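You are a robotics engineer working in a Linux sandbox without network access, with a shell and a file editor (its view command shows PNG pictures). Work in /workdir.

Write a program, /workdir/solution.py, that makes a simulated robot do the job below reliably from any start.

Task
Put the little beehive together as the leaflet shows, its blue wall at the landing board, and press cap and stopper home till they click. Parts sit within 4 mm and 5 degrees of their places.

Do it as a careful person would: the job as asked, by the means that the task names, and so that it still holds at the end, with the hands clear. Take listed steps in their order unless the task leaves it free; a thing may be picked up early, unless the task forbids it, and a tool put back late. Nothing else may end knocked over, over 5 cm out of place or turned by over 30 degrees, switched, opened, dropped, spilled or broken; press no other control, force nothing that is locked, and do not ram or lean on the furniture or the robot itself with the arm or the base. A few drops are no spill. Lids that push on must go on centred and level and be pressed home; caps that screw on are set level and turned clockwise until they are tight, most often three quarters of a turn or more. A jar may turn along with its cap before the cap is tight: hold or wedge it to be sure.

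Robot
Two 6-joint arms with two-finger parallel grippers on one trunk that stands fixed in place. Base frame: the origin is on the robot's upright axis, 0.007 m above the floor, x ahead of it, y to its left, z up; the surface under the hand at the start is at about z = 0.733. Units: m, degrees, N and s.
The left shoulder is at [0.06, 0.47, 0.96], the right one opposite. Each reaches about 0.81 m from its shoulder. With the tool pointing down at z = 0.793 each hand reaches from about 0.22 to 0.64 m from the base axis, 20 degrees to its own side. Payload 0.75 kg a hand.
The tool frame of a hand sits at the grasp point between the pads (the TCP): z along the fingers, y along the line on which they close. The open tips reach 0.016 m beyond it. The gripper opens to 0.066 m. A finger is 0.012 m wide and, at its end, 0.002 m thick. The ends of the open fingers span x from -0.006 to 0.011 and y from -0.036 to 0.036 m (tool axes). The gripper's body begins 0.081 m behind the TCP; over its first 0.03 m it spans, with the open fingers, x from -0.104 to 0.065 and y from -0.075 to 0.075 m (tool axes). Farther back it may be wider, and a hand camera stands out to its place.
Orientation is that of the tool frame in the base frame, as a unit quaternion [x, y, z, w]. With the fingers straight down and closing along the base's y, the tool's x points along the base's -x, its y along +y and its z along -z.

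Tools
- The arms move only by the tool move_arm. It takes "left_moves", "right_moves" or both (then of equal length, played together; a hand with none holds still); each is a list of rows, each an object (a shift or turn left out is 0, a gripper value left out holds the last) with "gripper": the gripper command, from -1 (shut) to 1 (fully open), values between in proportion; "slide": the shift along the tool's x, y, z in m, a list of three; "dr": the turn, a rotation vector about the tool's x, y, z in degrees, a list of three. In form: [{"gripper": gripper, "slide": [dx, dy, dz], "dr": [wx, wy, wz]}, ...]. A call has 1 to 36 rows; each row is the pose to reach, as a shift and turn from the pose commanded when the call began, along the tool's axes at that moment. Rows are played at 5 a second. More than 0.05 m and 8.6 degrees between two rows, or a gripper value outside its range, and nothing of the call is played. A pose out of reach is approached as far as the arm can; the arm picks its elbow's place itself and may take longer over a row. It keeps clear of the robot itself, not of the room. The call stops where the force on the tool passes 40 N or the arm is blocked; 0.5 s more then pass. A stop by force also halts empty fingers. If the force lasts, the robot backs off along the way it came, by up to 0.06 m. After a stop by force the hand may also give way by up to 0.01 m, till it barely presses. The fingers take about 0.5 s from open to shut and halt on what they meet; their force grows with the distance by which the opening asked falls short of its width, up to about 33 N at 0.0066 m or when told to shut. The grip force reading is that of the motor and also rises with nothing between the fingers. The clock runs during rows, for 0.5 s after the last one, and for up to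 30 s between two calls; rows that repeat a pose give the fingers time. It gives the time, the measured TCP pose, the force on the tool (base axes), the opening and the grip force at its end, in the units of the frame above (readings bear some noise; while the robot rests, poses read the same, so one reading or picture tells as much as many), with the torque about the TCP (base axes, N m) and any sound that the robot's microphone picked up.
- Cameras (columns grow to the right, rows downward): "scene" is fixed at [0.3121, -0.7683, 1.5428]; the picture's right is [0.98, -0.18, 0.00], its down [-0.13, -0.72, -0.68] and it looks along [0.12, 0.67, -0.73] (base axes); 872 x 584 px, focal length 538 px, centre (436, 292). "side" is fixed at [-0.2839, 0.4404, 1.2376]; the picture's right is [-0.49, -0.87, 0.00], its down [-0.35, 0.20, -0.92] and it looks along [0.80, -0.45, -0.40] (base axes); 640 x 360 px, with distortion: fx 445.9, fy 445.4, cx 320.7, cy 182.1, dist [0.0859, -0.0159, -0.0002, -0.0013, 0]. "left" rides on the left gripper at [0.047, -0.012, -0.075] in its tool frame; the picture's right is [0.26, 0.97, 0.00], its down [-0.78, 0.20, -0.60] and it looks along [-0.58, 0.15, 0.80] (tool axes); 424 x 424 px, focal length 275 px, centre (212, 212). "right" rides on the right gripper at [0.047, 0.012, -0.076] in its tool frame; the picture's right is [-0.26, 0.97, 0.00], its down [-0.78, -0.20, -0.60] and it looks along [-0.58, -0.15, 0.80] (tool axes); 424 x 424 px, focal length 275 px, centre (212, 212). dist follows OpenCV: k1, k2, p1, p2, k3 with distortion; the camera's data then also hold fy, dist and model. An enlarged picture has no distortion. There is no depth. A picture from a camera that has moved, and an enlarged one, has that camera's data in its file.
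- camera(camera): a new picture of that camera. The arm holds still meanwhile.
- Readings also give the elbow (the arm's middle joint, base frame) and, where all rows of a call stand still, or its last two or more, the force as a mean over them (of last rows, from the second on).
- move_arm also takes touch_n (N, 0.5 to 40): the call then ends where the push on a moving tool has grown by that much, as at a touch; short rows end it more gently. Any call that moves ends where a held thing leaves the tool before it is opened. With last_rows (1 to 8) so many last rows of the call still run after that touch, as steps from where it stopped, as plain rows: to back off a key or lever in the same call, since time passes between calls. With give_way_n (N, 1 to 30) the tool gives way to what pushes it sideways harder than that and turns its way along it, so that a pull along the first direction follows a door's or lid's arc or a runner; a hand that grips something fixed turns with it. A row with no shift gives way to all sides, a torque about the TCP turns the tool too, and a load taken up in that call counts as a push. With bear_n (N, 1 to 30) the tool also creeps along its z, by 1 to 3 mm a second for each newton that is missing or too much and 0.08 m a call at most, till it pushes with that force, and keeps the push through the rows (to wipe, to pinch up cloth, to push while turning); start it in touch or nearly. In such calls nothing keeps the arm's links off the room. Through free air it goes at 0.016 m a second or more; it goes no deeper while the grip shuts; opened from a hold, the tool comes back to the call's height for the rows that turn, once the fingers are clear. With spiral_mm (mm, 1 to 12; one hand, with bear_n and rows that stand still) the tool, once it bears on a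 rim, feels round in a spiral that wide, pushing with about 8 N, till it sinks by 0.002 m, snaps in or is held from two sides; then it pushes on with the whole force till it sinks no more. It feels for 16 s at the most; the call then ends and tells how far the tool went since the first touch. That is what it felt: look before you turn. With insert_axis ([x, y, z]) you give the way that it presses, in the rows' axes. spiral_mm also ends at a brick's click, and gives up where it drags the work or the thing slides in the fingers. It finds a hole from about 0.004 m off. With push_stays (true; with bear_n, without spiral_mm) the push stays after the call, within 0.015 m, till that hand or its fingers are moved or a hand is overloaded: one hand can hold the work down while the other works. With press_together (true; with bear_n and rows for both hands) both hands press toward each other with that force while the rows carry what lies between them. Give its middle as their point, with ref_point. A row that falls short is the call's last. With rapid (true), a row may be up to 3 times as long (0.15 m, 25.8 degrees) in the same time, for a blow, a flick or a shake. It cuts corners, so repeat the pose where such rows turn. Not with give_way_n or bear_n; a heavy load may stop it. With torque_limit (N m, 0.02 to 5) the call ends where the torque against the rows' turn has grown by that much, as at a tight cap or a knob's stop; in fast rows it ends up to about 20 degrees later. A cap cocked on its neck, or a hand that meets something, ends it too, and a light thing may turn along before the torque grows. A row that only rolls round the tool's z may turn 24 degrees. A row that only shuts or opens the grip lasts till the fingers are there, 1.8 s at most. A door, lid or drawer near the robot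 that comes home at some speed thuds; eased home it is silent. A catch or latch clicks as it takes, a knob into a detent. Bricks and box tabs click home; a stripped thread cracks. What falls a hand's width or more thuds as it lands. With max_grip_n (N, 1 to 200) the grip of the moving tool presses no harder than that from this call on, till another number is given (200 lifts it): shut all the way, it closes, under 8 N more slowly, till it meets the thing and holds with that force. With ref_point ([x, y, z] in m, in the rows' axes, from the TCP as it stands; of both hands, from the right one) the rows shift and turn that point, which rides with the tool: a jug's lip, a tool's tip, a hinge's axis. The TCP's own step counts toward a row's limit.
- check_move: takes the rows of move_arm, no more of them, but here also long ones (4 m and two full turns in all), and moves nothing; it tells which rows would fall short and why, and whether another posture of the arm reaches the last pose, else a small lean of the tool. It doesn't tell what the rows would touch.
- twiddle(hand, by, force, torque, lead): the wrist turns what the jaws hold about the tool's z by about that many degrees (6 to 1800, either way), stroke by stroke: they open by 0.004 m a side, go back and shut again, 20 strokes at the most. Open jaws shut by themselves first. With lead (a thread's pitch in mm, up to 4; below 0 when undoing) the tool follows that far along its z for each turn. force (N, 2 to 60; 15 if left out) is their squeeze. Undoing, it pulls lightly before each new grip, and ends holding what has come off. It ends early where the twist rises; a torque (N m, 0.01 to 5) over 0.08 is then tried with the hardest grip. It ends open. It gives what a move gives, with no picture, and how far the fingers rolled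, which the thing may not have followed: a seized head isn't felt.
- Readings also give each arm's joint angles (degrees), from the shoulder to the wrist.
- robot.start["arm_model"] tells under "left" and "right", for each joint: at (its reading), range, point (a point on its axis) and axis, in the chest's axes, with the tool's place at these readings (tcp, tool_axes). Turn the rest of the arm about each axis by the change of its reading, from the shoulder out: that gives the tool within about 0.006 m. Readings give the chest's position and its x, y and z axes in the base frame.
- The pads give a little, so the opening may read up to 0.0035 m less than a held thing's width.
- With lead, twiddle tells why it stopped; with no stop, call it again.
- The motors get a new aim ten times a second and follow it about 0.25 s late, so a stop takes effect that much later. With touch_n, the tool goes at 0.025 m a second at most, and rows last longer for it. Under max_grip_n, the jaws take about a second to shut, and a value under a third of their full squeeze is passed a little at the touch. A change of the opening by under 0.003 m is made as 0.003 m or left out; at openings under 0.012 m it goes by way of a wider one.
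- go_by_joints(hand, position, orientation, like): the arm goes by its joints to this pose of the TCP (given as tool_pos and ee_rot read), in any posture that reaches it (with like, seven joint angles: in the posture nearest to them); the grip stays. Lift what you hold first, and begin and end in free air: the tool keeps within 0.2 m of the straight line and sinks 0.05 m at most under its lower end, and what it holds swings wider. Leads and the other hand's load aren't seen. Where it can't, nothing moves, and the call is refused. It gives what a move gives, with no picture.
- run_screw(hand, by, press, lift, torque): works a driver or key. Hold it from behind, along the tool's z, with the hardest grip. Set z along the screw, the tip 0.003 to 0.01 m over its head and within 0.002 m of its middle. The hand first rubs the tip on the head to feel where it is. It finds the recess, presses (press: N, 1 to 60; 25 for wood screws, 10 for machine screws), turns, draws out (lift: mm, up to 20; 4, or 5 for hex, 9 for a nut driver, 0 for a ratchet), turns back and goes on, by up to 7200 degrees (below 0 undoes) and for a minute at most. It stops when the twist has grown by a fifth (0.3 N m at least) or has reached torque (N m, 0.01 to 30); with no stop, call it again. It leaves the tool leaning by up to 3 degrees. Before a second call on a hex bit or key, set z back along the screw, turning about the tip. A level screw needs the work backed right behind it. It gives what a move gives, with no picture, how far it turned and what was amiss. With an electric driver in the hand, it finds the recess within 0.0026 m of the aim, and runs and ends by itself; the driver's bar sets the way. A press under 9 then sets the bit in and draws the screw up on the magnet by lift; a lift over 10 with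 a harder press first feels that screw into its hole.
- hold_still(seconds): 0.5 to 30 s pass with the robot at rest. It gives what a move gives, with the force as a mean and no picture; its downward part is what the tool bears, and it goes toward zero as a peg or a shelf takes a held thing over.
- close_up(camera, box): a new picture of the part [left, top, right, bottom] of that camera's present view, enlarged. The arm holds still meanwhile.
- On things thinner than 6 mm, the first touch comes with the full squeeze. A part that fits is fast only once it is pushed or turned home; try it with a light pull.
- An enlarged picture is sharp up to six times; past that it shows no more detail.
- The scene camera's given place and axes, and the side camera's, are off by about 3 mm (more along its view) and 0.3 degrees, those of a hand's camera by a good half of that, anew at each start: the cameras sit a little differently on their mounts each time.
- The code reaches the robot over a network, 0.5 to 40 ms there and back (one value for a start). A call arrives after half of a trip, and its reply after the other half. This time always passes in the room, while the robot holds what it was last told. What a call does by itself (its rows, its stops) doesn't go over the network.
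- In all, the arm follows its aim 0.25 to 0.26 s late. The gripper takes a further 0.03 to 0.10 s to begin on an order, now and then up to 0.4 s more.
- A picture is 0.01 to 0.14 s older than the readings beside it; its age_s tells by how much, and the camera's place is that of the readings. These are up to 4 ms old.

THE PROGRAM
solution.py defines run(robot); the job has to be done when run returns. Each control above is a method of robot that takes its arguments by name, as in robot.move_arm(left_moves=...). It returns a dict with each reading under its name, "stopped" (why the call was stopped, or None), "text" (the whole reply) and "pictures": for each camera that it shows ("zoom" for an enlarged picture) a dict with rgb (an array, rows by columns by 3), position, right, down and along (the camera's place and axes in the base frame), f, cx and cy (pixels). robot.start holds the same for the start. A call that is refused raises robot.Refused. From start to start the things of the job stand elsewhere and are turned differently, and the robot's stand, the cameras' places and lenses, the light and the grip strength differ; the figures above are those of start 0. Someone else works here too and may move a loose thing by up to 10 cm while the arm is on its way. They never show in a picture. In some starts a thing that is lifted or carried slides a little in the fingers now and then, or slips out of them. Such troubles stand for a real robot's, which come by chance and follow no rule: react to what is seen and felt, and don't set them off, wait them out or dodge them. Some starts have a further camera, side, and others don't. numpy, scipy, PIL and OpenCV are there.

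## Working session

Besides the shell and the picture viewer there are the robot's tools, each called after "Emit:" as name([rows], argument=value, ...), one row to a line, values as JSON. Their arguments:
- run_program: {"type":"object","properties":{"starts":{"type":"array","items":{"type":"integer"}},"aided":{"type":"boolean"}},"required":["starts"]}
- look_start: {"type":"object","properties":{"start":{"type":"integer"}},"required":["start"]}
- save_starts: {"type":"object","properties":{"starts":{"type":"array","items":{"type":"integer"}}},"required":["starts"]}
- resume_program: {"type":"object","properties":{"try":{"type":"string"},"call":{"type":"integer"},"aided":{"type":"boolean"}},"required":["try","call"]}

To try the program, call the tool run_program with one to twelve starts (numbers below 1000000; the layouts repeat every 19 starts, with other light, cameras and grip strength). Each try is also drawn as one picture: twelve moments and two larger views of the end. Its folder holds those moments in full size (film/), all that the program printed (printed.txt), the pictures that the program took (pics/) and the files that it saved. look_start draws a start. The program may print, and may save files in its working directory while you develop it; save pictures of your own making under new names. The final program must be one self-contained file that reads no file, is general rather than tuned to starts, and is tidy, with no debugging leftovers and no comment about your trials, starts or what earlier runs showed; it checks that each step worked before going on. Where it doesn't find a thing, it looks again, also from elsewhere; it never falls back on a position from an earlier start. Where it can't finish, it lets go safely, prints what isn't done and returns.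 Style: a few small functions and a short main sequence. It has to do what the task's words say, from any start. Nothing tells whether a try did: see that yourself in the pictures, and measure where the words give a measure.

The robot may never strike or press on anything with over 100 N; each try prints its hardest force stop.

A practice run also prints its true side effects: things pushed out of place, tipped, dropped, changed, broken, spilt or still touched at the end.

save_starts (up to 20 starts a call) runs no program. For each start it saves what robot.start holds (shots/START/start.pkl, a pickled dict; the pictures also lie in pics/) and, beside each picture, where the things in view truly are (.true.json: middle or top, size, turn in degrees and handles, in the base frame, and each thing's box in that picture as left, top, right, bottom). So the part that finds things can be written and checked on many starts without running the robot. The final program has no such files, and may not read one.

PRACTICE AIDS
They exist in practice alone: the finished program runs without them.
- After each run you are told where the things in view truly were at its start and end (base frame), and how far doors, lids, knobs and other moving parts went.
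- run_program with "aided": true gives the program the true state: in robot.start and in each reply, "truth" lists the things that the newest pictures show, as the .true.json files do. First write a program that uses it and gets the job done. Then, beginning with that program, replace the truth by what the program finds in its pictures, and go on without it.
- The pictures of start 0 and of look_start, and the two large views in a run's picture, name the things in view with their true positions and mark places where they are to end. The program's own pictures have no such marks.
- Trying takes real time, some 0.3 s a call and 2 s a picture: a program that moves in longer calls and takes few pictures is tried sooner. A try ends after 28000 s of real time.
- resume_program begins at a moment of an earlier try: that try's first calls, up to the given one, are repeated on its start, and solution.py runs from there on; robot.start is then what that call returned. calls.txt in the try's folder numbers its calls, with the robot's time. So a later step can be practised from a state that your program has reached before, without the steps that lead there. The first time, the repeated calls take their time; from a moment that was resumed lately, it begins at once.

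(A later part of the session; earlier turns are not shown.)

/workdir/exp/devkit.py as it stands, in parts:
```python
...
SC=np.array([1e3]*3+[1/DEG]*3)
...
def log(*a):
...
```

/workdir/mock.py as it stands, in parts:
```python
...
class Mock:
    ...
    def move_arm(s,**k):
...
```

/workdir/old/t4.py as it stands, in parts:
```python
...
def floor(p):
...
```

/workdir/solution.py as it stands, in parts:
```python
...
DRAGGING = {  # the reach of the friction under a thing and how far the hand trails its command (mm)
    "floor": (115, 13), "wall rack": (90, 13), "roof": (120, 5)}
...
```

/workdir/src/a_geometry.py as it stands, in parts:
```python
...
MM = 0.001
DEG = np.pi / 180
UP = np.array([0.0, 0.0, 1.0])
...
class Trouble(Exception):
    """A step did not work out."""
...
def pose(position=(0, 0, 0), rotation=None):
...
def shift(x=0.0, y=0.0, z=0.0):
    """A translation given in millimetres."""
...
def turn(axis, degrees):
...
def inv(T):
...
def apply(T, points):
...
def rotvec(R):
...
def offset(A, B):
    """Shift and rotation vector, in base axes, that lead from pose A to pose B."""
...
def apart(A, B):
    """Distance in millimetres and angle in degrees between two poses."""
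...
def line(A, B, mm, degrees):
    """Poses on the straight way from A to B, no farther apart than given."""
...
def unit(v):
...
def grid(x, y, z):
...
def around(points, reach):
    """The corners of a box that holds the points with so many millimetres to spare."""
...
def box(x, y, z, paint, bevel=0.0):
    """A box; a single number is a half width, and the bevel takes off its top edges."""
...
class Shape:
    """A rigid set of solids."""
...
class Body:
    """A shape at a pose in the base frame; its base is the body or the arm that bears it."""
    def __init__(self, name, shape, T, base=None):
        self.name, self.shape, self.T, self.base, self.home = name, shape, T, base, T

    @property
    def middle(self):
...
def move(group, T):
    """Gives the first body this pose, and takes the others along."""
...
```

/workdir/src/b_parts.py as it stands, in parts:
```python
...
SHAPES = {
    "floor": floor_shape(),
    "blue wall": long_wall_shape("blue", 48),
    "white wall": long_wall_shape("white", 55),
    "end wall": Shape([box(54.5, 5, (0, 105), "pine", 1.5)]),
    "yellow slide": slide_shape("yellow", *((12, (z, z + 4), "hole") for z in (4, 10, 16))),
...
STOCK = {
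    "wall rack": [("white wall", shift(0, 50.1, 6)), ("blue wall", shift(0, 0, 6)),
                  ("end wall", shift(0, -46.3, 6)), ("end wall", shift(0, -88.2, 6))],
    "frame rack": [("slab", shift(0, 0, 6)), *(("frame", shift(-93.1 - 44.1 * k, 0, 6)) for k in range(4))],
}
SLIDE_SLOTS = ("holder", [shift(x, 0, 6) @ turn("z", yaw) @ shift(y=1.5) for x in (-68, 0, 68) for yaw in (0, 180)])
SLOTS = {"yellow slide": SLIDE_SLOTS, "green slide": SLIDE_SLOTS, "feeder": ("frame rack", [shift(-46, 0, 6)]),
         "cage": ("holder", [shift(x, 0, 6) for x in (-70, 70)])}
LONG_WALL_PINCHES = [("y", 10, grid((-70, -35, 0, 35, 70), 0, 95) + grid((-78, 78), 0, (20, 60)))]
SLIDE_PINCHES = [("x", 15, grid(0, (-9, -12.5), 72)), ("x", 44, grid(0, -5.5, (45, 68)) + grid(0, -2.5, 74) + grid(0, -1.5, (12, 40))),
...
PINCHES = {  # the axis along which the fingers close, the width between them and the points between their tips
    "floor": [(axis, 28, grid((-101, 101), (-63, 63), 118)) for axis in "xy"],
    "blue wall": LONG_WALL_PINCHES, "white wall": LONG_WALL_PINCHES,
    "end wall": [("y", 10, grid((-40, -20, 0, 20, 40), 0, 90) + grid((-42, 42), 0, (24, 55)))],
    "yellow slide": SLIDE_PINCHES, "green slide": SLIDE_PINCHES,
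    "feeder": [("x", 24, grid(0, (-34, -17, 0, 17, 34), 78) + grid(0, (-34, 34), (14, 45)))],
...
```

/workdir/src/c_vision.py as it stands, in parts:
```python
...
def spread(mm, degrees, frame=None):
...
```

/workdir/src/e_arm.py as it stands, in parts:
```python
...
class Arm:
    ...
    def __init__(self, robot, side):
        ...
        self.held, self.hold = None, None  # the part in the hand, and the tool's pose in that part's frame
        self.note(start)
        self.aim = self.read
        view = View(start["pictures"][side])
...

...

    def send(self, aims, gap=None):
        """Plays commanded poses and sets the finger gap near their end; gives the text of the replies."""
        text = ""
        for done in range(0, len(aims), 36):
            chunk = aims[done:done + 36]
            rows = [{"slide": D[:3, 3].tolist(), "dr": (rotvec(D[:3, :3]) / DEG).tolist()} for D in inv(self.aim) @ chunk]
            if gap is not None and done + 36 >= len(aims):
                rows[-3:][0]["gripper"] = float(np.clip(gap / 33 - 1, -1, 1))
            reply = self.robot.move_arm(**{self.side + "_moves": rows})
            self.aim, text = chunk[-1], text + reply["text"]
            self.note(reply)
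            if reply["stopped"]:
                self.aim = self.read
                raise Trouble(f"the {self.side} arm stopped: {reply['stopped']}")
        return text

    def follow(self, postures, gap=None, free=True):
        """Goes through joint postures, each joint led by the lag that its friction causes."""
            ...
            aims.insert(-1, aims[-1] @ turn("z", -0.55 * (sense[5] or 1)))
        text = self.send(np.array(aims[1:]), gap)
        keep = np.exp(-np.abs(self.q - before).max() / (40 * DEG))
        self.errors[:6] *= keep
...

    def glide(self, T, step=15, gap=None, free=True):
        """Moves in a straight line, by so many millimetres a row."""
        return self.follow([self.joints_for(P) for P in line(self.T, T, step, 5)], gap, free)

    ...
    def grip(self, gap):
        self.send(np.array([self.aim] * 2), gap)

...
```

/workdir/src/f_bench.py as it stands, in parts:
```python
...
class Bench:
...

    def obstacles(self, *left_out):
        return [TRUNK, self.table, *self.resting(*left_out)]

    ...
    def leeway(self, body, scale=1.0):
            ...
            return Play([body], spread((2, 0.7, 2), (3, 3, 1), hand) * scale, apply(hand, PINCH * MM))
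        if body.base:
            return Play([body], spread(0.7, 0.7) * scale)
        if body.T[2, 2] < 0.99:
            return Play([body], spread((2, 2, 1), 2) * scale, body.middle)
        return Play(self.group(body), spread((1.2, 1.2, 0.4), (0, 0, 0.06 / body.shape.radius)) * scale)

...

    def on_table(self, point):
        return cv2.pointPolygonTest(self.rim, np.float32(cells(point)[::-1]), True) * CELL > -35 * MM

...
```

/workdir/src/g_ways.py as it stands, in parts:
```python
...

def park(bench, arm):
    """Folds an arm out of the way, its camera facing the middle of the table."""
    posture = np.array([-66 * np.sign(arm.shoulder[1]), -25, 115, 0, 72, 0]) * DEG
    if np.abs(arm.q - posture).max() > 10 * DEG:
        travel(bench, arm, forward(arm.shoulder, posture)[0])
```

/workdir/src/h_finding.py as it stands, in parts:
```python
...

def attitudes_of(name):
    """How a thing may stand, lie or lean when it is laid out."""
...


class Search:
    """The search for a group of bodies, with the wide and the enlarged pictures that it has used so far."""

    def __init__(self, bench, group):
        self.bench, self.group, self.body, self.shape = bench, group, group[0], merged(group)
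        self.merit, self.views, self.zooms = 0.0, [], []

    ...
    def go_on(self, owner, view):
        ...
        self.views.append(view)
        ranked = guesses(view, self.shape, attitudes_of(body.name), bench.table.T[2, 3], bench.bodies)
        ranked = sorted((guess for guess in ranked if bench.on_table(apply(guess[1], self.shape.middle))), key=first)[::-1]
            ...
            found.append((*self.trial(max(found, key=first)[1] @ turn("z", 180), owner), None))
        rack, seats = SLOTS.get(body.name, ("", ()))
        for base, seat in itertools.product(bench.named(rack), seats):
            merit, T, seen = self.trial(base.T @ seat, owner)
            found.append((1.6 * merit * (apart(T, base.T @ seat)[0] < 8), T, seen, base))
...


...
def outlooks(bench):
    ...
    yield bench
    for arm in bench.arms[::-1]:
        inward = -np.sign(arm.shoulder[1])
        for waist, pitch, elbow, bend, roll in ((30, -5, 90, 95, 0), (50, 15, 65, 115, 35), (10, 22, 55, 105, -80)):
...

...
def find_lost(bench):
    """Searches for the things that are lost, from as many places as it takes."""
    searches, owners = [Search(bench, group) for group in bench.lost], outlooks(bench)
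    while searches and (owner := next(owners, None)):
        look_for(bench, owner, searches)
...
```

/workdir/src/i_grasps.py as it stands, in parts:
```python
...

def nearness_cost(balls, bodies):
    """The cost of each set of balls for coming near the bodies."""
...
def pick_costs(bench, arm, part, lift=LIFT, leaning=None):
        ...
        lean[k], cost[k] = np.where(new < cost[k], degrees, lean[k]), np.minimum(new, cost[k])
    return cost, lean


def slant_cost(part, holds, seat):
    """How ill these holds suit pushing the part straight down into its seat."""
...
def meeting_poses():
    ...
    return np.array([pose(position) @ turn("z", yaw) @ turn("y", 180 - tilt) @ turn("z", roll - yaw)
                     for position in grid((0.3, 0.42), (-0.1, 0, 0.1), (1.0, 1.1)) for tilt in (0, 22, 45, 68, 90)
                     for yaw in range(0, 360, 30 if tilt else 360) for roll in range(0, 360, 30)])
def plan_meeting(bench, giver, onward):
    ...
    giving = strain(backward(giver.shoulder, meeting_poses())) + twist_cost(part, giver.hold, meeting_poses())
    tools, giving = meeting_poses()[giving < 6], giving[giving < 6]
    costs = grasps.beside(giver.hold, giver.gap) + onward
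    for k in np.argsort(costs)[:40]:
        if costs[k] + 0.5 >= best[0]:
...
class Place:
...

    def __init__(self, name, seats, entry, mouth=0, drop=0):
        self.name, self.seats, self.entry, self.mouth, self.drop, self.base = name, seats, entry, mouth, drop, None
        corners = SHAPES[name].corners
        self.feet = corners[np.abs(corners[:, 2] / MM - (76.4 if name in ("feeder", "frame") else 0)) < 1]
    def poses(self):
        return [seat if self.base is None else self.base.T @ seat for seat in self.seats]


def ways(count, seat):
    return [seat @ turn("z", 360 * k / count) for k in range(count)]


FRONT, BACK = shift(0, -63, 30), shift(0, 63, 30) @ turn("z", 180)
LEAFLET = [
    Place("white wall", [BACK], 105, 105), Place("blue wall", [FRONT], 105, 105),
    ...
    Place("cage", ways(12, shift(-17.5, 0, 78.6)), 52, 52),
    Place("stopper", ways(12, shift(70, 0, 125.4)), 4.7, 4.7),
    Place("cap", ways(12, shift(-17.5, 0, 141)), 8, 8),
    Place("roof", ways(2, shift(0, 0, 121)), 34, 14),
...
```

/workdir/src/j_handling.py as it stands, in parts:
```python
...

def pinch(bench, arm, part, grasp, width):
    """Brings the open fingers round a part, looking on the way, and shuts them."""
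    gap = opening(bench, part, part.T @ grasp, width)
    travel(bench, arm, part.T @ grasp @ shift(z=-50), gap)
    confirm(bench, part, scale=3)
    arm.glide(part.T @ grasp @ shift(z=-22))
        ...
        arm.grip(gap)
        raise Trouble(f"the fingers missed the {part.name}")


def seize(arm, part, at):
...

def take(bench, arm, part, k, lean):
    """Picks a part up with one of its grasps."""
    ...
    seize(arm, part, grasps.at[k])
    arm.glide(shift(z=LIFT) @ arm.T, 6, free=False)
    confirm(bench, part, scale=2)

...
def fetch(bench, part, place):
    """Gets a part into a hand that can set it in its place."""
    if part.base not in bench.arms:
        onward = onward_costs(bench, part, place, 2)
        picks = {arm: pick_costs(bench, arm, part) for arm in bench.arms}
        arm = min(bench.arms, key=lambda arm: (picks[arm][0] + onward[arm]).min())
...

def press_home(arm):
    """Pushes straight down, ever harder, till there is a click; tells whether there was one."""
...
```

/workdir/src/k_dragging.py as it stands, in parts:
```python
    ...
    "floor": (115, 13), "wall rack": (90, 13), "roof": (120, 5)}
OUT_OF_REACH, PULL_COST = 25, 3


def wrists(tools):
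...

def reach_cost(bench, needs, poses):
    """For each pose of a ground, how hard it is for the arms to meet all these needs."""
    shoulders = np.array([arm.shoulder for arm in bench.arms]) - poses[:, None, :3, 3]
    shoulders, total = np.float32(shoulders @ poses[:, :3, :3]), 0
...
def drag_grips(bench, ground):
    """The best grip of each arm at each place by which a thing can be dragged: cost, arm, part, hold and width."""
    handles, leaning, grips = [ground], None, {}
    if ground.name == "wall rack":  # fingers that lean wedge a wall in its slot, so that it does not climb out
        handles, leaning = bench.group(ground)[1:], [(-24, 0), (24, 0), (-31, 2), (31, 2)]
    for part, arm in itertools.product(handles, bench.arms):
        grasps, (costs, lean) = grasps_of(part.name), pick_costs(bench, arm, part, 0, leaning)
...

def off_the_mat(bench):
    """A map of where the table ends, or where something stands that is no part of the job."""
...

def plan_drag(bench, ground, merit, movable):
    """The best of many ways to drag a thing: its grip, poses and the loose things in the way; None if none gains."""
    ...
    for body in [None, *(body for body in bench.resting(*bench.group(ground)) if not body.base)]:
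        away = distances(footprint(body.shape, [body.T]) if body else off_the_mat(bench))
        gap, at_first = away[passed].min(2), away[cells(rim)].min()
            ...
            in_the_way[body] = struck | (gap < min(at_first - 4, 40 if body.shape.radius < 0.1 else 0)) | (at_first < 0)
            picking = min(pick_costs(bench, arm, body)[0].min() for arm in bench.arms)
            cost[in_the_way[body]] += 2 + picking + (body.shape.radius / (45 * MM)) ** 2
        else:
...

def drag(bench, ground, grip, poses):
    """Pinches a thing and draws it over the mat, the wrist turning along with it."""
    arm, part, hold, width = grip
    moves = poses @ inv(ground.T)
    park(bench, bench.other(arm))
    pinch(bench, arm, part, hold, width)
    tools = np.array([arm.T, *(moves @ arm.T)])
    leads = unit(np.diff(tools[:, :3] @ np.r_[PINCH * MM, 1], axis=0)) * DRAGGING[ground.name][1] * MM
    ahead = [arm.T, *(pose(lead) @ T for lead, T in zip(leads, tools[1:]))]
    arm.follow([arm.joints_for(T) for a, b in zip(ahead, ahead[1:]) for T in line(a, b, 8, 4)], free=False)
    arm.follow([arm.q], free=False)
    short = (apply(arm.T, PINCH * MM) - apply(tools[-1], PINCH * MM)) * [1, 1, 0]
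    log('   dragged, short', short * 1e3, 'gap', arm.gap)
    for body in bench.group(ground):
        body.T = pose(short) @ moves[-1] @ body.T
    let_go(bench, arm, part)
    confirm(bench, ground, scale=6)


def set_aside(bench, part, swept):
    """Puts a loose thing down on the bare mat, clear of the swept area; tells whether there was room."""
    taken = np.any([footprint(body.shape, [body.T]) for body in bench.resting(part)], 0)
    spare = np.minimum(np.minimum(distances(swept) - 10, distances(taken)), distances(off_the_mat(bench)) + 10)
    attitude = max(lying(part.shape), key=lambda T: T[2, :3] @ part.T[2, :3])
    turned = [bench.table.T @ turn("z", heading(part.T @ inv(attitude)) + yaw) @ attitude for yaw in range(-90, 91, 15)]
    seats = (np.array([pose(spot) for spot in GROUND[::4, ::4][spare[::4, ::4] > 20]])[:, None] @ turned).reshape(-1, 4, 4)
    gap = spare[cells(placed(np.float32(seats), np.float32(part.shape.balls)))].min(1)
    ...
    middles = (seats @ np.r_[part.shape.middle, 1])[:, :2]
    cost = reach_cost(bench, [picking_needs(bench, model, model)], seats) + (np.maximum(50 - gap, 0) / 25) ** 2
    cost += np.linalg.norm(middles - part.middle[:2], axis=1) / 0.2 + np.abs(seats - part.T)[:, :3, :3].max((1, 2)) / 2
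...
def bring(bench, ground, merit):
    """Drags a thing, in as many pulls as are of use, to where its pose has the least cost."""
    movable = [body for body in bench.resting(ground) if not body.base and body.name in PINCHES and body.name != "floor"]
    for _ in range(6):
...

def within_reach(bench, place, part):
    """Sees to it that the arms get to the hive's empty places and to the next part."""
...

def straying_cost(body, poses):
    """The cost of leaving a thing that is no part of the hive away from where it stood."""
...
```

```bash
cd /workdir && grep -h "mouth\|SEATED\|down \|SET_IN" runs/017*/log.txt | cut -c1-130 | tail -62; for r in 018 019 020; do echo == $r; grep -v "settle" runs/$r*/log.txt | cut -c1-170 | tail -32; done
```

```text
[92 107]    SEATED white wall [-0.2  0.2 -0.6] [-0.2 -0.1  0. ]
[108 121] SET_IN right blue wall at [35.6  0.2 95.4] z [-0.7  0.  -0.7] y [-0. -1. -0.]
[126 135]    mouth [-0.1 -1.4 97.7 -0.   0.2 -0.2] -7.194103393970664
[127 138]    down [ 0.6  0.5 -0.   0.1 -0.  -0.2]
[132 142]    SEATED blue wall [-0.1  0.3  0.6] [ 0. -0. -0.]
[146 153] SET_IN right end wall at [ 0.6  0.1 90.2] z [-0.7  0.  -0.7] y [-0. -1. -0.]
[164 168]    mouth [ -0.4   0.2 100.   -0.    0.   -0.3] -5.023526327774604
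[165 171]    down [ 0.9 -0.2  1.5 -0.1 -0.3 -0.2]
[170 174]    SEATED end wall [ 0.3 -0.4  0.1] [ 0.4 -0.   0. ]
[183 186] SET_IN right end wall at [-0.6  0.1 90.9] z [-0.7  0.  -0.7] y [ 0. -1. -0.]
[199 201]    mouth [  1.8   0.5 102.7  -0.6  -0.2   0.1] -1.9353800852989451
[213 210]    mouth [  1.7   0.9 102.6  -0.6   0.    0.2] -2.1538058199634094
[225 217]    mouth [-0.4  0.1 97.1  0.2  0.1 -0. ] -7.755247199326433
[226 221]    down [ 1.1  0.1  0.2 -0.2 -0.5  0.1]
[231 224]    SEATED end wall [-0.1 -0.4  0.3] [ 0.2 -0.2  0. ]
[275 269] SET_IN right yellow slide at [  0.  -11.6  71.7] z [ 0.   0.3 -1. ] y [-1.  0.  0.]
[292 283]    mouth [-0.6 -0.9 41.  -0.2 -0.1  0.1] -6.922950332151139
[293 285]    down [-1.  -0.9 24.4  0.  -0.2  0.1]
[298 288]    SEATED yellow slide [ 0.6 -0.2  0.3] [ 0.1 -0.4 -0. ]
[345 343] SET_IN right green slide at [ 0.  -4.6 67.4] z [-0.  -0.3 -1. ] y [ 1.  0. -0.]
[360 355]    mouth [-1.1 -0.2 44.  -0.5  0.3  0.1] -10.75386019854647
[361 357]    down [ 1.  -0.  39.6  0.  -0.6  0.1]
[366 361]    SEATED green slide [-0.1  0.  -0.4] [ 0.1  0.  -0. ]
[397 397] SET_IN right feeder at [  0.  -14.6  77. ] z [ 0.  0. -1.] y [ 1. -0. -0.]
[415 411]    mouth [-2.5 -1.  10.7 -0.2  0.4  0. ] -7.575438197082558
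[416 413]    down [ 0.2  1.1 -1.4  0.2  0.2 -0.1]
[421 416]    SEATED feeder [ 1.1  0.7 -0.9] [0.  0.2 0.1]
[436 428] SET_IN right slab at [-0.   0.8 68. ] z [ 0.  0. -1.] y [-1.  0. -0.]
[454 444]    mouth [-3.1 -0.2 71.1 -0.1  0.5 -0.1] -10.528954294376987
[455 446]    down [-1.3 -0.2 15.  -0.3  0.4  0.2]
[460 450]    SEATED slab [1.  1.  0.3] [-1.9 -0.   0.8]
[492 487] SET_IN right frame at [-0.  -0.5 77.7] z [-0.  -0.3 -1. ] y [-1.  0. -0.]
[511 508]    mouth [-0.6 -0.5 10.9  0.2  0.5  0.1] -7.183615783096839
[512 510]    down [-0.3  1.1 -0.4  0.  -0.  -0.2]
[517 514]    SEATED frame [ 1.   0.6 -0.1] [ 0.3 -0.2  0.2]
[547 549] SET_IN right frame at [ 0.   3.4 75.6] z [-0.  0. -1.] y [-1. -0. -0.]
[561 563]    mouth [-4.7  3.1 14.5  0.9  2.6  0.2] -1.5440085557683574
[570 570]    mouth [-2.5 -0.4 10.6 -0.8  0.7 -0.1] -7.494482912514474
[571 572]    down [-0.5  2.1 -1.2  0.3  0.   0.3]
[576 575]    SEATED frame [-2.6 -1.  -1.1] [ 0.7 -0.7  0. ]
[606 609] SET_IN right frame at [ 0.   0.7 77.2] z [-0.  -0.3 -1. ] y [-1.  0.  0.]
[623 628]    mouth [ 0.5  0.1 13.   0.3  0.2  0.1] -5.245699331430316
[624 630]    down [0.  0.2 1.  0.3 0.1 0.1]
[629 633]    SEATED frame [ 0.3 -0.5 -0.3] [ 0.1 -0.1  0.2]
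[643 646] SET_IN right frame at [-0.3  0.4 76. ] z [-0.   0.5 -0.9] y [-1. -0.  0.]
[661 664]    mouth [-0.3  1.8 10.7  0.1  0.5  0.1] -7.384363760770725
[662 666]    down [ 2.4  0.8 -1.1  0.1 -0.3  0.3]
[667 669]    SEATED frame [-0.4  0.5 -0.8] [-0.5  0.3  0.2]
[681 680] SET_IN right crown board at [19.6 -0.2 11. ] z [ 0.  -0.3 -1. ] y [-1. -0.  0.]
[698 696]    mouth [-1.9 -0.8  2.2  0.1  0.8 -0. ] -6.814927057782296
[699 698]    down [-1.3 -0.8 -0.8  0.2  0.5 -0.1]
[704 702]    SEATED crown board [ 1.5 -1.3 -0.7] [0.5 0.4 0.2]
[719 714] SET_IN right cage at [-0.4  0.4 57.6] z [ 0. -0. -1.] y [-1. -0. -0.]
[737 734]    mouth [ 0.5  1.1 49.8 -0.2  0.1 -0.1] -2.1924822842083884
[751 747]    mouth [ 1.1  0.5 49.7 -0.4 -0.2 -0.1] -2.242373930561328
[763 759]    mouth [-1.3 -1.1 43.1 -0.3  0.6  0. ] -8.794810436221944
[764 763]    down [-0.3 -0.9 -0.4 -0.   0.  -0.1]
[769 769]    SEATED cage [-0.7 -0.8 -1.4] [-0.  -0.2 -0. ]
[784 782] SET_IN right stopper at [ 0.3 -0.  11.8] z [-0.3 -0.  -1. ] y [-0.  1. -0.]
[797 796]    mouth [-0.3 -0.9  0.5 -0.1 -0.5 -0.2] -4.47490043642806
[798 799]    down [-0.2 -0.7  0.5  0.2 -0.4 -0.4]
[803 803]    SEATED stopper [-0.   0.1 -0. ] [-0.  0.  0.]
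== 018
[784 605] SNAP fetched stopper call 784 clock 789.3
[784 605] SET_IN right stopper at [ 0.3 -0.  11.8] z [-0.3 -0.  -1. ] y [-0.  1. -0.]
[788 611] look stopper 0.46/134 moved [-0.4 -1.9 -2.4 -4.8  0.4  1.1] right [-0.2 -0.3 -0.2 -0.1 -0.2  0.1] all 0.45 cpu 0.7
[792 614] look stopper 0.44/129 moved [-0.2 -0.1 -0.2  0.3  0.7  0.2] right [-0.1 -0.  -0.1  0.  -0.1  0. ] all 0.43 cpu 0.6
[802 622] look stopper 0.44/122 moved [-0.2  0.  -0.1  0.   0.4  0.2] right [-0.1  0.   0.   0.  -0.1  0. ] all 0.43 cpu 0.7
[802 622]    mouth [-1.   0.1  0.7  0.1  0.4  0.3] -4.263061888246429
[803 625]    down [-0.9 -0.1 -1.9  0.1  0.   0.3]
[804 627] press 5 [ 4.   2.3 12.6] [ 512.1 -289.8  887.9] lag [-0.1 -0.9 -1.4  0.9  0.4 -0.2] tau [  3.  -63.7 -47.    8.4  -6.5   0.2]
[805 629] move_arm ['heard: snap']
[805 629] press 10 [ 9.1  2.3 23.2] [ 511.9 -290.   886.3] lag [-0.1 -1.8 -1.6  1.5  0.1 -0. ] tau [  -5.8 -114.7  -86.5   11.4  -11.1    0.6]
[806 631] press 15 [ 1.4  0.9 26.6] [ 511.8 -290.1  886.1] lag [-0.1 -2.8 -2.1  2.   0.   0.1] tau [  -0.2 -129.8  -77.2   16.1    0.2    1.5]
[807 633] press 20 [11.2  3.2 35.9] [ 511.5 -290.2  883.3] lag [ 0.  -3.4 -2.7  2.3  0.1  0.4] tau [  -7.  -177.3 -127.3   20.6  -13.5    2.1]
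[808 636] move_arm ['stops so far: 1, the hardest at 42 N', 'stopped in row 2 (right hand): the force on the tool passed its limit at 42 N (the readings are from after th
[808 636] TROUBLE the right arm stopped: stopped in row 2 (right hand): the force on the tool passed its limit at 42 N (the readings are from after the stop); the command
[808 636] SNAP trouble call 808 clock 808.2
== 019
[3 5] glance scene 
[4 5] find cap scene 0.46 [ 287.1 -288.7  745.1] 180 tilt 0 cpu 0.2
[6 7] glance right [-5.1  2.4  0.3  2.5  2.4  1. ]
[8 8] glance right [ 4.  -1.5 -0.6 -0.2  0.7  0.2]
[10 11] glance right [ 0.4 -3.7  2.   0.5 -0.1  0.1]
[13 15] glance left [ 3.4  1.8  0.9  1.9 -1.8 -0.2]
[15 16] glance left [-2.4 -1.2  0.2 -0.  -0.3  0. ]
[17 18] glance left [-1.7 -2.5 -1.1  0.4  0.3  0.2]
[18 21] SNAP survey call 18 clock 32.6
[18 21] PINCH right stopper at [ 0.  0. 11.] z [-0.3  0.  -1. ] y [0. 1. 0.] 25 q [ 36.8  19.1 134.5  14.2  39.4  24.9]
[24 25] look stopper 0.45/270 moved [-0.3 -1.  -0.4  0.   0.   0.7] left [-0.2  1.2  0.  -0.   0.2  0.1] right [ 1.2  0.9 -0.6  0.1  0.1 -0.2] 5 views all 0.44 cpu 0.4
[29 27] look stopper 0.43/234 moved [-0.1 -0.1 -0.   0.   0.   0. ] 4 views all 0.46 cpu 0.3
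[31 28] SEIZE right gap 23.4
[36 31] look stopper 0.47/194 moved [-0.   0.  -0.5 -0.2 -0.3  0. ] 4 views all 0.48 cpu 0.3
[43 42] look stopper 0.38/240 moved [ 1.9 -0.7  1.  -0.1 -0.4 -0. ] left [-0.7  0.9 -1.5  0.4  0.1  0. ] right [ 1.4 -0.5  0.7  0.1 -0.4 -0. ] 5 views all 0.42 cpu 0.5
[49 47] look stopper 0.31/162 moved [ 0.6  1.   1.6  3.6  0.  -2.3] 4 views all 0.34 cpu 0.3
[55 60] PINCH right cap at [0. 0. 7.] z [ 0.  0. -1.] y [ 0. -1.  0.] 21.2 q [ 38.2  18.6 133.6   0.   27.8  38.3]
[60 62] look cap 0.42/149 moved [ 0.   0.1 -0.   0.   0.  -0.5] 4 views all 0.41 cpu 0.3
[65 65] look cap 0.00/145 moved [ 0. -0. -0.  0.  0.  0.] 4 views all 0.43 cpu 0.3
== 020
[3 5] glance scene 
[4 6] find cap scene 0.45 [ 287.1 -288.7  745.1] 180 tilt 0 cpu 0.2
[6 7] glance right [-5.4  2.2 -0.1  2.5  2.5  1.1]
[8 9] glance right [ 4.1 -1.1 -0.5  0.   0.7  0.2]
[10 11] glance right [ 0.6 -3.9  2.2  0.5 -0.2  0. ]
[13 16] glance left [ 3.8  2.7  0.4  1.6 -1.5 -0.1]
[15 17] glance left [-2.6 -1.6  0.5  0.2 -0.5  0.1]
[17 20] glance left [-2.1 -2.6 -0.7  0.6  0.2  0.2]
[18 22] SNAP survey call 18 clock 33.0
[18 22] PINCH right cap at [0. 0. 7.] z [ 0.  0. -1.] y [ 0. -1.  0.] 21.2 q [ 38.2  18.6 133.5   0.   27.9  38.2]
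[23 26] look cap 0.41/145 moved [-0.3  0.2 -0.3  0.   0.  -0.5] left [-0.5  0.5  0.7 -0.2  0.1 -0.1] right [ 2.7  1.4  0.1  0.1 -0.  -0.3] 4 views all 0.38 cpu 0.4
[28 28] look cap 0.42/144 moved [0.2 0.1 0.  0.  0.  0. ] 4 views all 0.46 cpu 0.4
[30 30] SEIZE right gap 19.8
[34 33] look cap 0.49/117 moved [-0.1  0.3 -0.2  0.1  0.1 -0.1] 3 views all 0.45 cpu 0.3
[41 45] look cap 0.31/135 moved [ 1.9 -0.7  0.7 -0.8 -0.9  0.1] left [-1.8  1.  -1.9  0.5  0.2 -0.1] right [ 1.5 -0.5  0.7  0.  -0.3  0.1] 5 views all 0.42 cpu 0.5
[47 50] look cap 0.33/92 moved [ 0.4  1.5  1.   0.1 -0.3 -0.6] right [ 0.6  0.6  1.1  0.4 -0.  -0.3] 4 views all 0.35 cpu 0.3
[53 65] PINCH right cage at [ 0.  0. 57.] z [ 0.  0. -1.] y [-1.  0.  0.] 26.2 q [ 58.   18.4 117.9   0.   43.7 -38.1]
[59 70] look cage 0.38/335 moved [-0.3  0.9  0.5  0.   0.  -0. ] left [ 0.3  0.5  0.3  0.1 -0.1 -0.1] 5 views all 0.40 cpu 0.5
[64 72] look cage 0.40/289 moved [ 0.1 -0.1 -0.   0.   0.   0. ] 4 views all 0.41 cpu 0.4
[66 74] SEIZE right gap 24.6
[70 76] look cage 0.37/274 moved [ 0.4  0.7 -0.3  0.6 -0.2  0.3] 3 views all 0.36 cpu 0.3
[77 85] look cage 0.34/297 moved [ 0.2  0.1  0.9  0.3 -0.3  0. ] 5 views all 0.41 cpu 0.5
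[84 90] look cage 0.32/247 moved [ 0.7  0.4 -1.8 -1.3 -0.8 -0.6] 5 views all 0.44 cpu 0.5
[89 102] PINCH right roof at [ 0.  0. 55.] z [ 0.  0. -1.] y [ 0. -1.  0.] 15.2 q [ -2.9  30.4  96.8  -0.   52.8 -82.6]
[95 107] look roof 0.54/897 moved [ 0.1 -0.   0.1  0.   0.  -0.2] right [-0.   0.1 -0.6  0.1  0.1 -0.1] 5 views all 0.49 cpu 0.6
[100 110] look roof 0.47/865 moved [-0.   0.1 -0.   0.   0.  -0.1] 4 views all 0.50 cpu 0.4
[104 113] SEIZE right gap 15.6
[109 116] look roof 0.49/744 moved [ 0.5  0.  -0.  -0.  -0.6  0.1] 4 views all 0.52 cpu 0.5
[114 126] look roof 0.42/535 moved [-0.7 -2.2  0.4 -0.8  0.1  0. ] 3 views all 0.40 cpu 0.4
[121 131] look roof 0.40/802 moved [ 1.3  1.1  1.5  0.6 -0.6 -0.3] 5 views all 0.40 cpu 0.6
```

```bash
cd /workdir && python3 - <<'E'
def sub(p,a,b,n=1):
    s=open(p).read(); assert a in s,(p,a); open(p,'w').write(s.replace(a,b) if n==0 else s.replace(a,b,n))
def cut(p,a,b,new):
    s=open(p).read(); i=s.index(a); j=s.index(b,i) if b else len(s); open(p,'w').write(s[:i]+new+s[j:])
open('ed.py','w').write('''def sub(p,a,b,n=1):
    s=open(p).read(); assert a in s,(p,a); open(p,'w').write(s.replace(a,b) if n==0 else s.replace(a,b,n))
def cut(p,a,b,new):
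    s=open(p).read(); i=s.index(a); j=s.index(b,i) if b else len(s); open(p,'w').write(s[:i]+new+s[j:])
A,B,C,D,E,F,G,H,I,J,K,L=['src/%s.py'%n for n in 'a_geometry b_parts c_vision d_kinematics e_arm f_bench g_ways h_finding i_grasps j_handling k_dragging l_main'.split()]
''')
from ed import *
sub(A,'''self.home = name, shape, T, base, T
''','''self.home = name, shape, T, base, T
        self.misses = []  # the grasps that have failed on it
''')
# arm
sub(E,'''        self.note(start)
''','''        self.clicked = False
        self.note(start)
''')
cut(E,'    def send(','    def follow(','''    def send(self, aims, gap=None):
        """Plays commanded poses and sets the finger gap near their end."""
        for done in range(0, len(aims), 36):
            chunk = np.array(aims[done:done + 36])
            rows = [{"slide": D[:3, 3].tolist(), "dr": (rotvec(D[:3, :3]) / DEG).tolist()} for D in inv(self.aim) @ chunk]
            if gap is not None and done + 36 >= len(aims):
                rows[-3:][0]["gripper"] = float(np.clip(gap / 33 - 1, -1, 1))
            reply = self.robot.move_arm(**{self.side + "_moves": rows})
            self.note(reply)
            self.aim = self.read if reply["stopped"] else chunk[-1]
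            self.clicked |= "snap" in reply["text"] or "click" in reply["text"]
            if reply["stopped"]:
                raise Trouble(reply["stopped"])

''')
sub(E,"        text = self.send(np.array(aims[1:]), gap)\n","        self.send(aims[1:], gap)\n")
sub(E,"        return text\n","")
sub(E,"        return self.follow([self.joints_for(P)","        self.follow([self.joints_for(P)")
sub(E,"self.send(np.array([self.aim] * 2), gap)","self.send([self.aim] * 2, gap)")
# bench
sub(F,'''        if body.base:
            return Play([body], spread(0.7, 0.7) * scale)
''','''        if body.base:
            lean = 0.7 if body.base.name == "floor" else 2
            return Play([body], spread(0.7, (lean, lean, 0.7)) * scale, body.T[:3, 3])
''')
sub(F,'''    def obstacles(''','''    def loose(self):
        """The parts that lie by themselves on the table."""
        return [body for body in self.bodies if not body.base and body.name in PINCHES and body.name != "floor"]

    def obstacles(''')
sub(F,'''    def on_table(''','''    def mat_room(self):
        """A map of the distance to where the table ends, or to where something stands that is no part of the job."""
        reach = cv2.getStructuringElement(cv2.MORPH_ELLIPSE, (35, 35))
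        return distances(cv2.morphologyEx(np.uint8(self.mat), cv2.MORPH_CLOSE, reach) == 0)

    def on_table(''')
# ways
cut(G,'def park(',None,'''def park(bench, arm):
    """Folds an arm out of the way, its camera facing the middle of the table; a load stays over the table."""
    posture = np.array([-22, 12, 72, 0, 85, 0] if arm.held else [-66 * np.sign(arm.shoulder[1]), -25, 115, 0, 72, 0]) * DEG
    if np.abs(arm.q - posture).max() > 10 * DEG:
        travel(bench, arm, forward(arm.shoulder, posture)[0])
''')
# finding
sub(H,'''    def __init__(self, bench, group):
        self.bench, self.group, self.body, self.shape = bench, group, group[0], merged(group)
''','''    def __init__(self, bench, group, fallen):
        self.bench, self.group, self.body, self.shape = bench, group, group[0], merged(group)
        self.attitudes = attitudes_of(self.body.name, fallen)
''')
sub(H,"attitudes_of(body.name), bench.table","self.attitudes, bench.table")
cut(H,'def attitudes_of','class Search','''def attitudes_of(name, fallen):
    """How a thing may stand, lie or lean when it is laid out, or when it may have fallen."""
    shape = SHAPES[name]
    if "slide" in name:
        return [*lying(shape)[:4 if fallen else 2], shift(z=19) @ turn("x", 53) @ pose(-shape.middle)]
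    return lying(shape) if fallen and name in PINCHES and name != "floor" else [pose(-shape.middle * [1, 1, 0])]


''')
sub(H,"[Search(bench, group) for group in bench.lost], outlooks","[Search(bench, group, fallen=True) for group in bench.lost], outlooks")
sub(H,"[Search(bench, group) for group in bench.lost]\n","[Search(bench, group, fallen=False) for group in bench.lost]\n")
sub(H,"    for arm in bench.arms[::-1]:\n","    for arm in [arm for arm in bench.arms[::-1] if not arm.held]:\n")
sub(H,'''        rack, seats = SLOTS.get(body.name, ("", ()))
        for base, seat in itertools.product(bench.named(rack), seats):
''','''        for base, seat in free_slots(bench, body.name):
''')
sub(H,'class Search:','''def free_slots(bench, name):
    """The empty seats in racks, holder and hive that a part of this kind may be in, each with what it belongs to."""
    slots = [(rack, seat) for rack, stock in (*STOCK.items(), *SLOTS.items()) for kind, seat in stock if kind == name]
    slots += [("floor", seat) for place in LEAFLET if place.name == name and place.base for seat in place.seats[:1]]
    return [(base, seat) for rack, seat in slots for base in bench.named(rack)
            if all(apart(other.T, base.T @ seat)[0] > 15 for other in bench.group(base)[1:])]


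class Search:''')
cut(B,'SLIDE_SLOTS = ','LONG_WALL_PINCHES =','''SLOTS = {  # where else parts may be stowed
    "frame rack": [("feeder", shift(-46, 0, 6))],
    "holder": [*(("cage", shift(x, 0, 6)) for x in (-70, 70)),
               *((name, shift(x, 0, 6) @ turn("z", yaw) @ shift(y=1.5))
                 for name in ("yellow slide", "green slide") for x in (-68, 0, 68) for yaw in (0, 180))],
}
''')
# grasps
sub(I,'def nearness_cost(','''def miss_cost(part):
    """The cost of each grasp for being like one that has failed on this part."""
    holds = grasps_of(part.name).T
    return sum(5 * np.exp(-(((holds - miss) * [1.5, 1.5, 1.5, 40]) ** 2).sum((1, 2))) for miss in part.misses)


def nearness_cost(''')
sub(I,"    return cost, lean\n","    return cost + miss_cost(part), lean\n")
sub(I,"grid((0.3, 0.42), (-0.1, 0, 0.1), (1.0, 1.1))","grid((0.33, 0.42, 0.5), (-0.1, 0, 0.1), (0.98, 1.08))")
sub(I,'''    tools, giving = meeting''','''    middles = meeting_poses() @ inv(giver.hold) @ np.r_[part.shape.middle, 1]
    giving += np.interp(bench.mat_room()[cells(middles)], (0, 80), (2.5, 0)) + 3 * np.maximum(middles[:, 2] - 0.9, 0)
    tools, giving = meeting''')
sub(I,"costs = grasps.beside(giver.hold, giver.gap) + onward\n","costs = grasps.beside(giver.hold, giver.gap) + onward + miss_cost(part)\n")
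sub(I,'''for seat in self.seats]

''','''for seat in self.seats]

    def holds(self, part):
        """Whether the part sits in one of the seats; a round one may be turned any way."""
        axes = slice(2 if len(self.seats) > 2 else 0, 3)
        return any(np.linalg.norm(apply(seat, part.shape.middle) - part.middle) < 3.6 * MM
                   and np.linalg.norm((seat - part.T)[:3, axes], axis=0).max() < 4.5 * DEG for seat in self.poses())

''')
# handling
sub(J,'''def pinch(''','''def locate(bench, part, poses):
    """Fits a part from each of several guessed poses till one agrees well, and keeps the best."""
    found = []
    for part.T in poses:
        found.append((bench.look(part, scale=3)[part][0], part.T))
        if found[-1][0] > 0.3:
            return
    part.T = max(found, key=first)[1]
    confirm(bench, part)


def pinch(''')
sub(J,'''    gap = opening(bench, part, part.T @ grasp, width)
''','''    gap = opening(bench, part, part.T @ grasp, width)
    part.misses.append(grasp)
''')
sub(J,'''        raise Trouble(f"the fingers missed the {part.name}")
''','''        raise Trouble(f"the fingers missed the {part.name}")
    part.misses.pop()
''')
sub(J,'''def take(''','''def lift_clear(bench, arm):
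    """Raises the held part till it is free of the things about it."""
    lifts = np.array([shift(z=height) for height in range(LIFT, 140, 12)])
    lifts = lifts[:max(np.isfinite(np.cumsum(strain(backward(arm.shoulder, lifts @ arm.T)))).sum(), 1)]
    spare = room(placed(lifts @ arm.held.T, arm.held.shape.balls), bench.obstacles(), 7 * MM)
    arm.glide(lifts[spare.argmax()] @ arm.T, 6, free=False)


def take(''')
sub(J,"    arm.glide(shift(z=LIFT) @ arm.T, 6, free=False)\n","    lift_clear(bench, arm)\n")
sub(J,'''    if part.base not in bench.arms:
''','''    if part.base not in bench.arms:
        confirm(bench, part, scale=3)
''')
cut(J,'def press_home',None,'''def bear_down(arm, limit):
    """Pushes straight down, ever harder, till there is a click or the force reaches the limit, and eases off again."""
    rest, ordered, J = arm.aim, backward(arm.origin, arm.aim), jacobian(arm.shoulder, arm.q)
    torque = -(J[:3] + np.cross(J[3:].T, arm.T[:3, :3] @ PINCH * MM).T)[2]
    for newtons in range(3, 48, 3):
        if arm.clicked or np.linalg.norm(arm.force) > limit:
            break
        arm.send(line(arm.aim, forward(arm.origin, ordered + newtons * torque / STIFFNESS)[0], 4, 2))
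        log('press', newtons, arm.force, arm.T[:3, 3] * 1e3)
    arm.send(line(arm.aim, rest, 10, 4))


def press_on_top(bench, arm, part):
    """Presses a part home with the tips of the shut fingers."""
    above = lambda height: shift(z=height) @ pose(apply(part.T, part.shape.high * UP), attitude) @ shift(*-PINCH)
    attitude = arm.T[:3, :3]
    arm.glide(above(20), gap=0)
    confirm(bench, part)
    arm.settle(above(6), [PINCH * MM], 1.5, 3)
    arm.glide(above(0), 3, free=False)
    bear_down(arm, 36)
    arm.glide(above(30))


class Insertion:
    """The way of a held part into the seat that suits the hand best."""

    def __init__(self, bench, arm, place):
        self.bench, self.arm, self.place, self.part = bench, arm, place, arm.held
        self.choice = place_costs(bench, arm, arm.held, place, arm.hold[None], np.array([arm.gap]))[1][0]

    @property
    def seat(self):
        return self.place.poses()[self.choice]

    def tool(self, height):
        return shift(z=height) @ self.seat @ self.arm.hold

    def feet(self):
        """How far the part's feet are from where they belong (mm)."""
        return (apply(self.part.T, self.place.feet) - apply(self.seat, self.place.feet)) / MM

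    def approach(self):
        travel(self.bench, self.arm, self.tool(self.place.entry + HOVER))
        confirm(self.bench, self.part, scale=3)
        if self.place.entry > self.place.mouth:
            self.arm.settle(self.tool(self.place.entry + 6), apply(inv(self.arm.hold), [(0, 0, 0)]), (1.5, 1.5, 5), 3)

    def enter(self):
        """Tries the mouth, aiming against each miss, till the part's feet are in."""
        arm, mouth, aim, random = self.arm, self.place.mouth, np.zeros(2), np.random.default_rng(len(self.part.misses))
        look = lambda: confirm(self.bench, self.part, around(apply(shift(z=mouth) @ self.seat, self.place.feet), 22))
        for attempt in range(8):
            aside = shift(*aim + random.normal(size=2) * 0.2 * max(attempt - 2, 0))
            arm.glide(aside @ self.tool(mouth + 5), 10)
            look()
            arm.settle(aside @ self.tool(mouth + 3), apply(inv(arm.hold), self.place.feet), (0.7, 0.7, 2))
            arm.glide(aside @ self.tool(mouth - 8), 3, free=False)
            look()
            log('   mouth', offset(self.seat, self.part.T) * SC, self.feet()[:, 2].max() - mouth, aside[:2, 3] * 1e3)
            if arm.clicked or self.feet()[:, 2].max() < mouth - 3.2:
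                return
            aim = np.clip(0.6 * (aim - self.feet()[:, :2].mean(0)), -1.5, 1.5)
        raise Trouble(f"the {self.part.name} does not go in")

    def sink(self):
        """Lowers the part to its seat, or to where it may drop the rest of the way."""
        for beyond in (2, 6, 12):
            self.arm.glide(self.tool(self.place.drop - beyond), 8, free=False)
            confirm(self.bench, self.part)
            log('   down', offset(self.seat, self.part.T) * SC, self.arm.force)
            if self.arm.clicked or self.feet()[:, 2].mean() < 1.2 * self.place.drop + 3:
                break


def set_in(bench, arm, place):
    """Lowers the held part into its place, presses it home if it is one that clicks, and lets it go."""
    part, way, arm.clicked = arm.held, Insertion(bench, arm, place), False
    way.approach()
    way.enter()
    way.sink()
    if place.clicks:
        bear_down(arm, 27)
    part.base = place.base
    let_go(bench, arm, part)
    locate(bench, part, [way.seat, *line(way.seat, part.T, 12, 90)])
    if place.clicks and not arm.clicked:
        press_on_top(bench, arm, part)
    log('   SEATED', part.name, (inv(way.seat) @ part.T)[:3, 3] * 1e3, offset(way.seat, part.T)[3:] / DEG, arm.clicked)
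    if not place.holds(part) or place.clicks and not arm.clicked:
        raise Trouble(f"the {part.name} does not sit right")
''')
sub(I,'''    def __init__(self, name, seats, entry, mouth=0, drop=0):
        self.name, self.seats, self.entry, self.mouth, self.drop, self.base = name, seats, entry, mouth, drop, None
''','''    def __init__(self, name, seats, entry, mouth=0, drop=0, clicks=False):
        self.name, self.seats, self.entry, self.mouth, self.drop, self.clicks = name, seats, entry, mouth, drop, clicks
        self.base, self.part = None, None  # the floor that it is on, and the part that has been set in it
''')
sub(I,"4.7, 4.7),","4.7, 4.7, clicks=True),"); sub(I,"141)), 8, 8),","141)), 8, 8, clicks=True),")
# dragging
cut(K,'def off_the_mat','def plan_drag','')
sub(K,"distances(footprint(body.shape, [body.T]) if body else off_the_mat(bench))","distances(footprint(body.shape, [body.T])) if body else bench.mat_room()")
sub(K,"distances(off_the_mat(bench))","bench.mat_room()")
sub(K,"def reach_cost(bench, needs, poses):","def reach_cost(arms, needs, poses):"); sub(K,"for arm in bench.arms]) - poses","for arm in arms]) - poses")
sub(K,"    cost = reach_cost(bench, [picking_needs","    arm = part.base if part.base in bench.arms else min(bench.arms, key=lambda arm: pick_costs(bench, arm, part)[0].min())\n    cost = reach_cost([arm], [picking_needs")
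sub(K,'''    movable = [body for body in bench.resting(ground) if not body.base and body.name in PINCHES and body.name != "floor"]''','''    movable = bench.loose()''')
sub(K,"min(pick_costs(bench, arm, body)[0].min() for arm in bench.arms)\n            cost[in_the_way[body]] += 2 + picking +","XX")
cut(K,"            picking = XX",' (body.shape.radius / (45','            cost[in_the_way[body]] += 2 + least_pick_cost(bench, body) +')
sub(I,"def slant_cost(",'''def least_pick_cost(bench, part):
    return min(pick_costs(bench, arm, part)[0].min() for arm in bench.arms)


def slant_cost(''')
sub(K,'''    handles, leaning, grips = [ground], None, {}
    if ground.name == "wall rack":  # fingers that lean wedge a wall in its slot, so that it does not climb out
        handles, leaning = bench.group(ground)[1:], [(-24, 0), (24, 0), (-31, 2), (31, 2)]
''','''    handles, grips = [body for body in bench.group(ground) if body.name.endswith(("floor", "roof", "wall", "board"))], {}
    leaning = WEDGING if ground.name == "wall rack" else None
''')
sub(K,"OUT_OF_REACH, PULL_COST = 25, 3\n","OUT_OF_REACH, PULL_COST = 25, 3\nWEDGING = [(-24, 0), (24, 0), (-31, 2), (31, 2)]  # fingers that lean so far wedge a wall in its rack, so it does not climb out\n")
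cut(K,'def drag(','def set_aside','''def drag(bench, ground, grip, poses):
    """Pinches a thing and draws it over the mat by stages, looking after each; the wrist turns along with it."""
    arm, part, hold, width = grip
    way = (poses @ inv(ground.T) @ part.T @ hold @ np.r_[PINCH * MM, 1])[:, :2] @ [1, 1j]
    park(bench, bench.other(arm))
    pinch(bench, arm, part, hold, width)
    hold, lead = inv(ground.T) @ arm.T, DRAGGING[ground.name][1] * MM
    tips = lambda: apply(arm.T, PINCH * MM)[:2] @ [1, 1j]
    for stage in np.array_split(way, (len(way) + 3) // 4):
        start, handle = tips(), apply(ground.T @ hold, [PINCH * MM])
        steps = np.diff([start, *stage])
        ahead = [arm.T, *(pose(lead * unit(np.r_[step.real, step.imag, 0])) @ T @ hold
                          for step, T in zip(steps, trail(ground, handle, steps[None])[0]))]
        arm.follow([arm.joints_for(T) for a, b in zip(ahead, ahead[1:]) for T in line(a, b, 8, 4)], free=False)
        log('   pulled', arm.force, 'gap', arm.gap, 'lead', lead * 1e3, 'short', np.round((stage[-1] - tips()) * 1e3))
        arm.follow([arm.q], free=False)
        lead = np.clip(lead + 0.7 * ((stage[-1] - tips()) * abs(steps[-1]) / steps[-1]).real, 0, 30 * MM)
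        move(bench.group(ground), trail(ground, handle, np.full((1, 4), (tips() - start) / 4))[0, -1])
        for body in dict.fromkeys((ground, part)):
            confirm(bench, body, scale=5 if body is ground else 3)
    let_go(bench, arm, part)
    confirm(bench, ground, scale=3)
    log('   DRAGGED', offset(poses[-1], ground.T) * SC)


''')
cut(K,'def within_reach','def straying_cost','''def hemmed_in(bench, floor):
    """The loose parts that will be much harder to get at once the hive's walls stand."""
    now = {part: least_pick_cost(bench, part) for part in bench.loose()}
    bench.bodies.append(Body("hive", Shape([box(115, 82, (0, 135), "oak")]), floor.T))
    hemmed = [part for part, cost in now.items() if least_pick_cost(bench, part) > cost + 4]
    bench.bodies.pop()
    return hemmed


def bring_hive(bench, floor):
    """Sees to it that the arms get to the hive's empty places, and to the parts round it."""
    bring(bench, floor, functools.partial(reach_cost, bench.arms, [placing_needs(place) for place in LEAFLET if not place.part]))
    for part in hemmed_in(bench, floor) if len(bench.group(floor)) == 1 else ():
        set_aside(bench, part, footprint(floor.shape, [floor.T]))


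def bring_part(bench, part):
    """Draws the roof or the wall rack within reach, and the rack back to its place before its last wall is taken."""
    ground = part.base or part
    if ground not in bench.arms and ground.name in ("wall rack", "roof"):
        stock = bench.group(ground)[1:] or [part]
        needs = [picking_needs(bench, body, ground) for body in stock]
        weight = 0 if ground is part else 1 if len(stock) > 1 else 30
        bring(bench, ground, lambda poses: reach_cost(bench.arms, needs, poses) + weight * straying_cost(ground, poses))


''')
open(L,'w').write('''# ---------------------------------------------------------------- the job

def free_hand(bench, arm):
    """After a mishap: finds out whether a hand still has its part, and gets it clear of things."""
    part = arm.held
    if part:
        arm.grip(0)
        if arm.gap > 0.8 and part.base is arm:
            lift_clear(bench, arm)
            pivot = arm.T @ shift(*PINCH)
            return locate(bench, part, [pivot @ turn("y", swing) @ inv(pivot) @ part.T for swing in (0, -20, 20, -45, 45, -70, 70)])
        arm.held = None
        if part.base is arm:
            bench.lose(part)
    if clearance(bench, arm, backward(arm.shoulder, arm.T[None]))[0] < 15 * MM:
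        let_go(bench, arm, part)


def recover(bench):
    for arm in sorted(bench.arms, key=lambda arm: arm.held is not None):
        free_hand(bench, arm)
    take_stock(bench)


def persist(bench, step, *arguments):
    """Does a step, and after each mishap sorts things out and tries it again; tells whether it got done."""
    for attempt in range(7):
        try:
            if attempt:
                recover(bench)
            step(bench, *arguments)
            return True
        except (Trouble, bench.robot.Refused) as trouble:
            print(trouble)
    return False


def empty_hands(bench, wanted=None):
    """Puts down what the hands hold, but for the wanted part."""
    for arm in bench.arms:
        if arm.held not in (None, wanted) and not set_aside(bench, arm.held, np.zeros_like(bench.mat)):
            raise Trouble(f"there is no room for the {arm.held.name}")


def fill(bench, place):
    """Gets a part of the right kind into a place of the hive."""
    spare = [part for part in bench.named(place.name) if all(part is not other.part for other in LEAFLET)]
    if not spare or not bench.named("floor"):
        raise Trouble(f"the {place.name if not spare else 'floor'} is not to be seen")
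    place.base = bench.named("floor")[0]
    part = max(spare, key=lambda part: (part.base is place.base, part.base in bench.arms, not part.base, part.middle[0]))
    if place.clicks or part.base is not place.base or not place.holds(part):
        empty_hands(bench, part)
        bring_hive(bench, place.base)
        bring_part(bench, part)
        set_in(bench, fetch(bench, part, place), place)
    place.part = part


def stand_back(bench):
    empty_hands(bench)
    for arm in bench.arms:
        park(bench, arm)


def run(robot):
    bench = Bench(robot)
    if persist(bench, survey):
        for place in LEAFLET:
            if not persist(bench, fill, place):
                break
    persist(bench, stand_back)
    missing = [place.name for place in LEAFLET if not place.part]
    print("Not fitted: " + ", ".join(missing) if missing else "The hive is put together.")
''')
E
sed -n 135,148p src/c_vision.py; grep -n "^def survey" -A16 src/h_finding.py; cat build.py
```

```text
class Play:
    """How far a group of bodies and views may together lie from where they are thought to be."""

    def __init__(self, members, basis, pivot=None):
        self.members, self.basis = members, basis
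        self.pivot = members[0].T[:3, 3].copy() if pivot is None else pivot
        self.amount, self.doubt = np.zeros(basis.shape[1]), basis @ basis.T

    def set(self, amount):
        M = motion(self.basis @ amount, self.pivot) @ inv(motion(self.basis @ self.amount, self.pivot))
        self.amount = amount
        for member in self.members:
            member.T = M @ member.T

219:def survey(bench):
220-    """Finds everything on the table."""
221-    for name in ("floor", "roof", "crown board", "wall rack", "frame rack", "holder", "feeder",
222-                 "yellow slide", "green slide", "cage", "stopper", "cap"):
223-        ground = Body(name, SHAPES[name], np.eye(4))
224-        bench.lost.append([ground, *(Body(kind, SHAPES[kind], seat, ground) for kind, seat in STOCK.get(name, ()))])
225-    searches = [Search(bench, group, fallen=False) for group in bench.lost]
226-    for owner in outlooks(bench):
227-        look_for(bench, owner, searches)
228-        if owner is bench and bench.bodies:
229-            level_table(bench)
230-    bench.lost = [group for group in bench.lost if group[0] not in bench.bodies]
231-    for body in bench.bodies:
232-        body.home = body.T
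233-        bench.mat |= footprint(body.shape, [body.T])
import glob,sys
def source(extra=None,main=True):
    fs=[f for f in sorted(glob.glob('/workdir/src/*.py'))]
    return '\n\n'.join(open(f).read().rstrip('\n')+'\n' for f in fs+(extra or []))
if __name__=='__main__':
    open('/workdir/solution.py','w').write(source(sys.argv[1:]))
```

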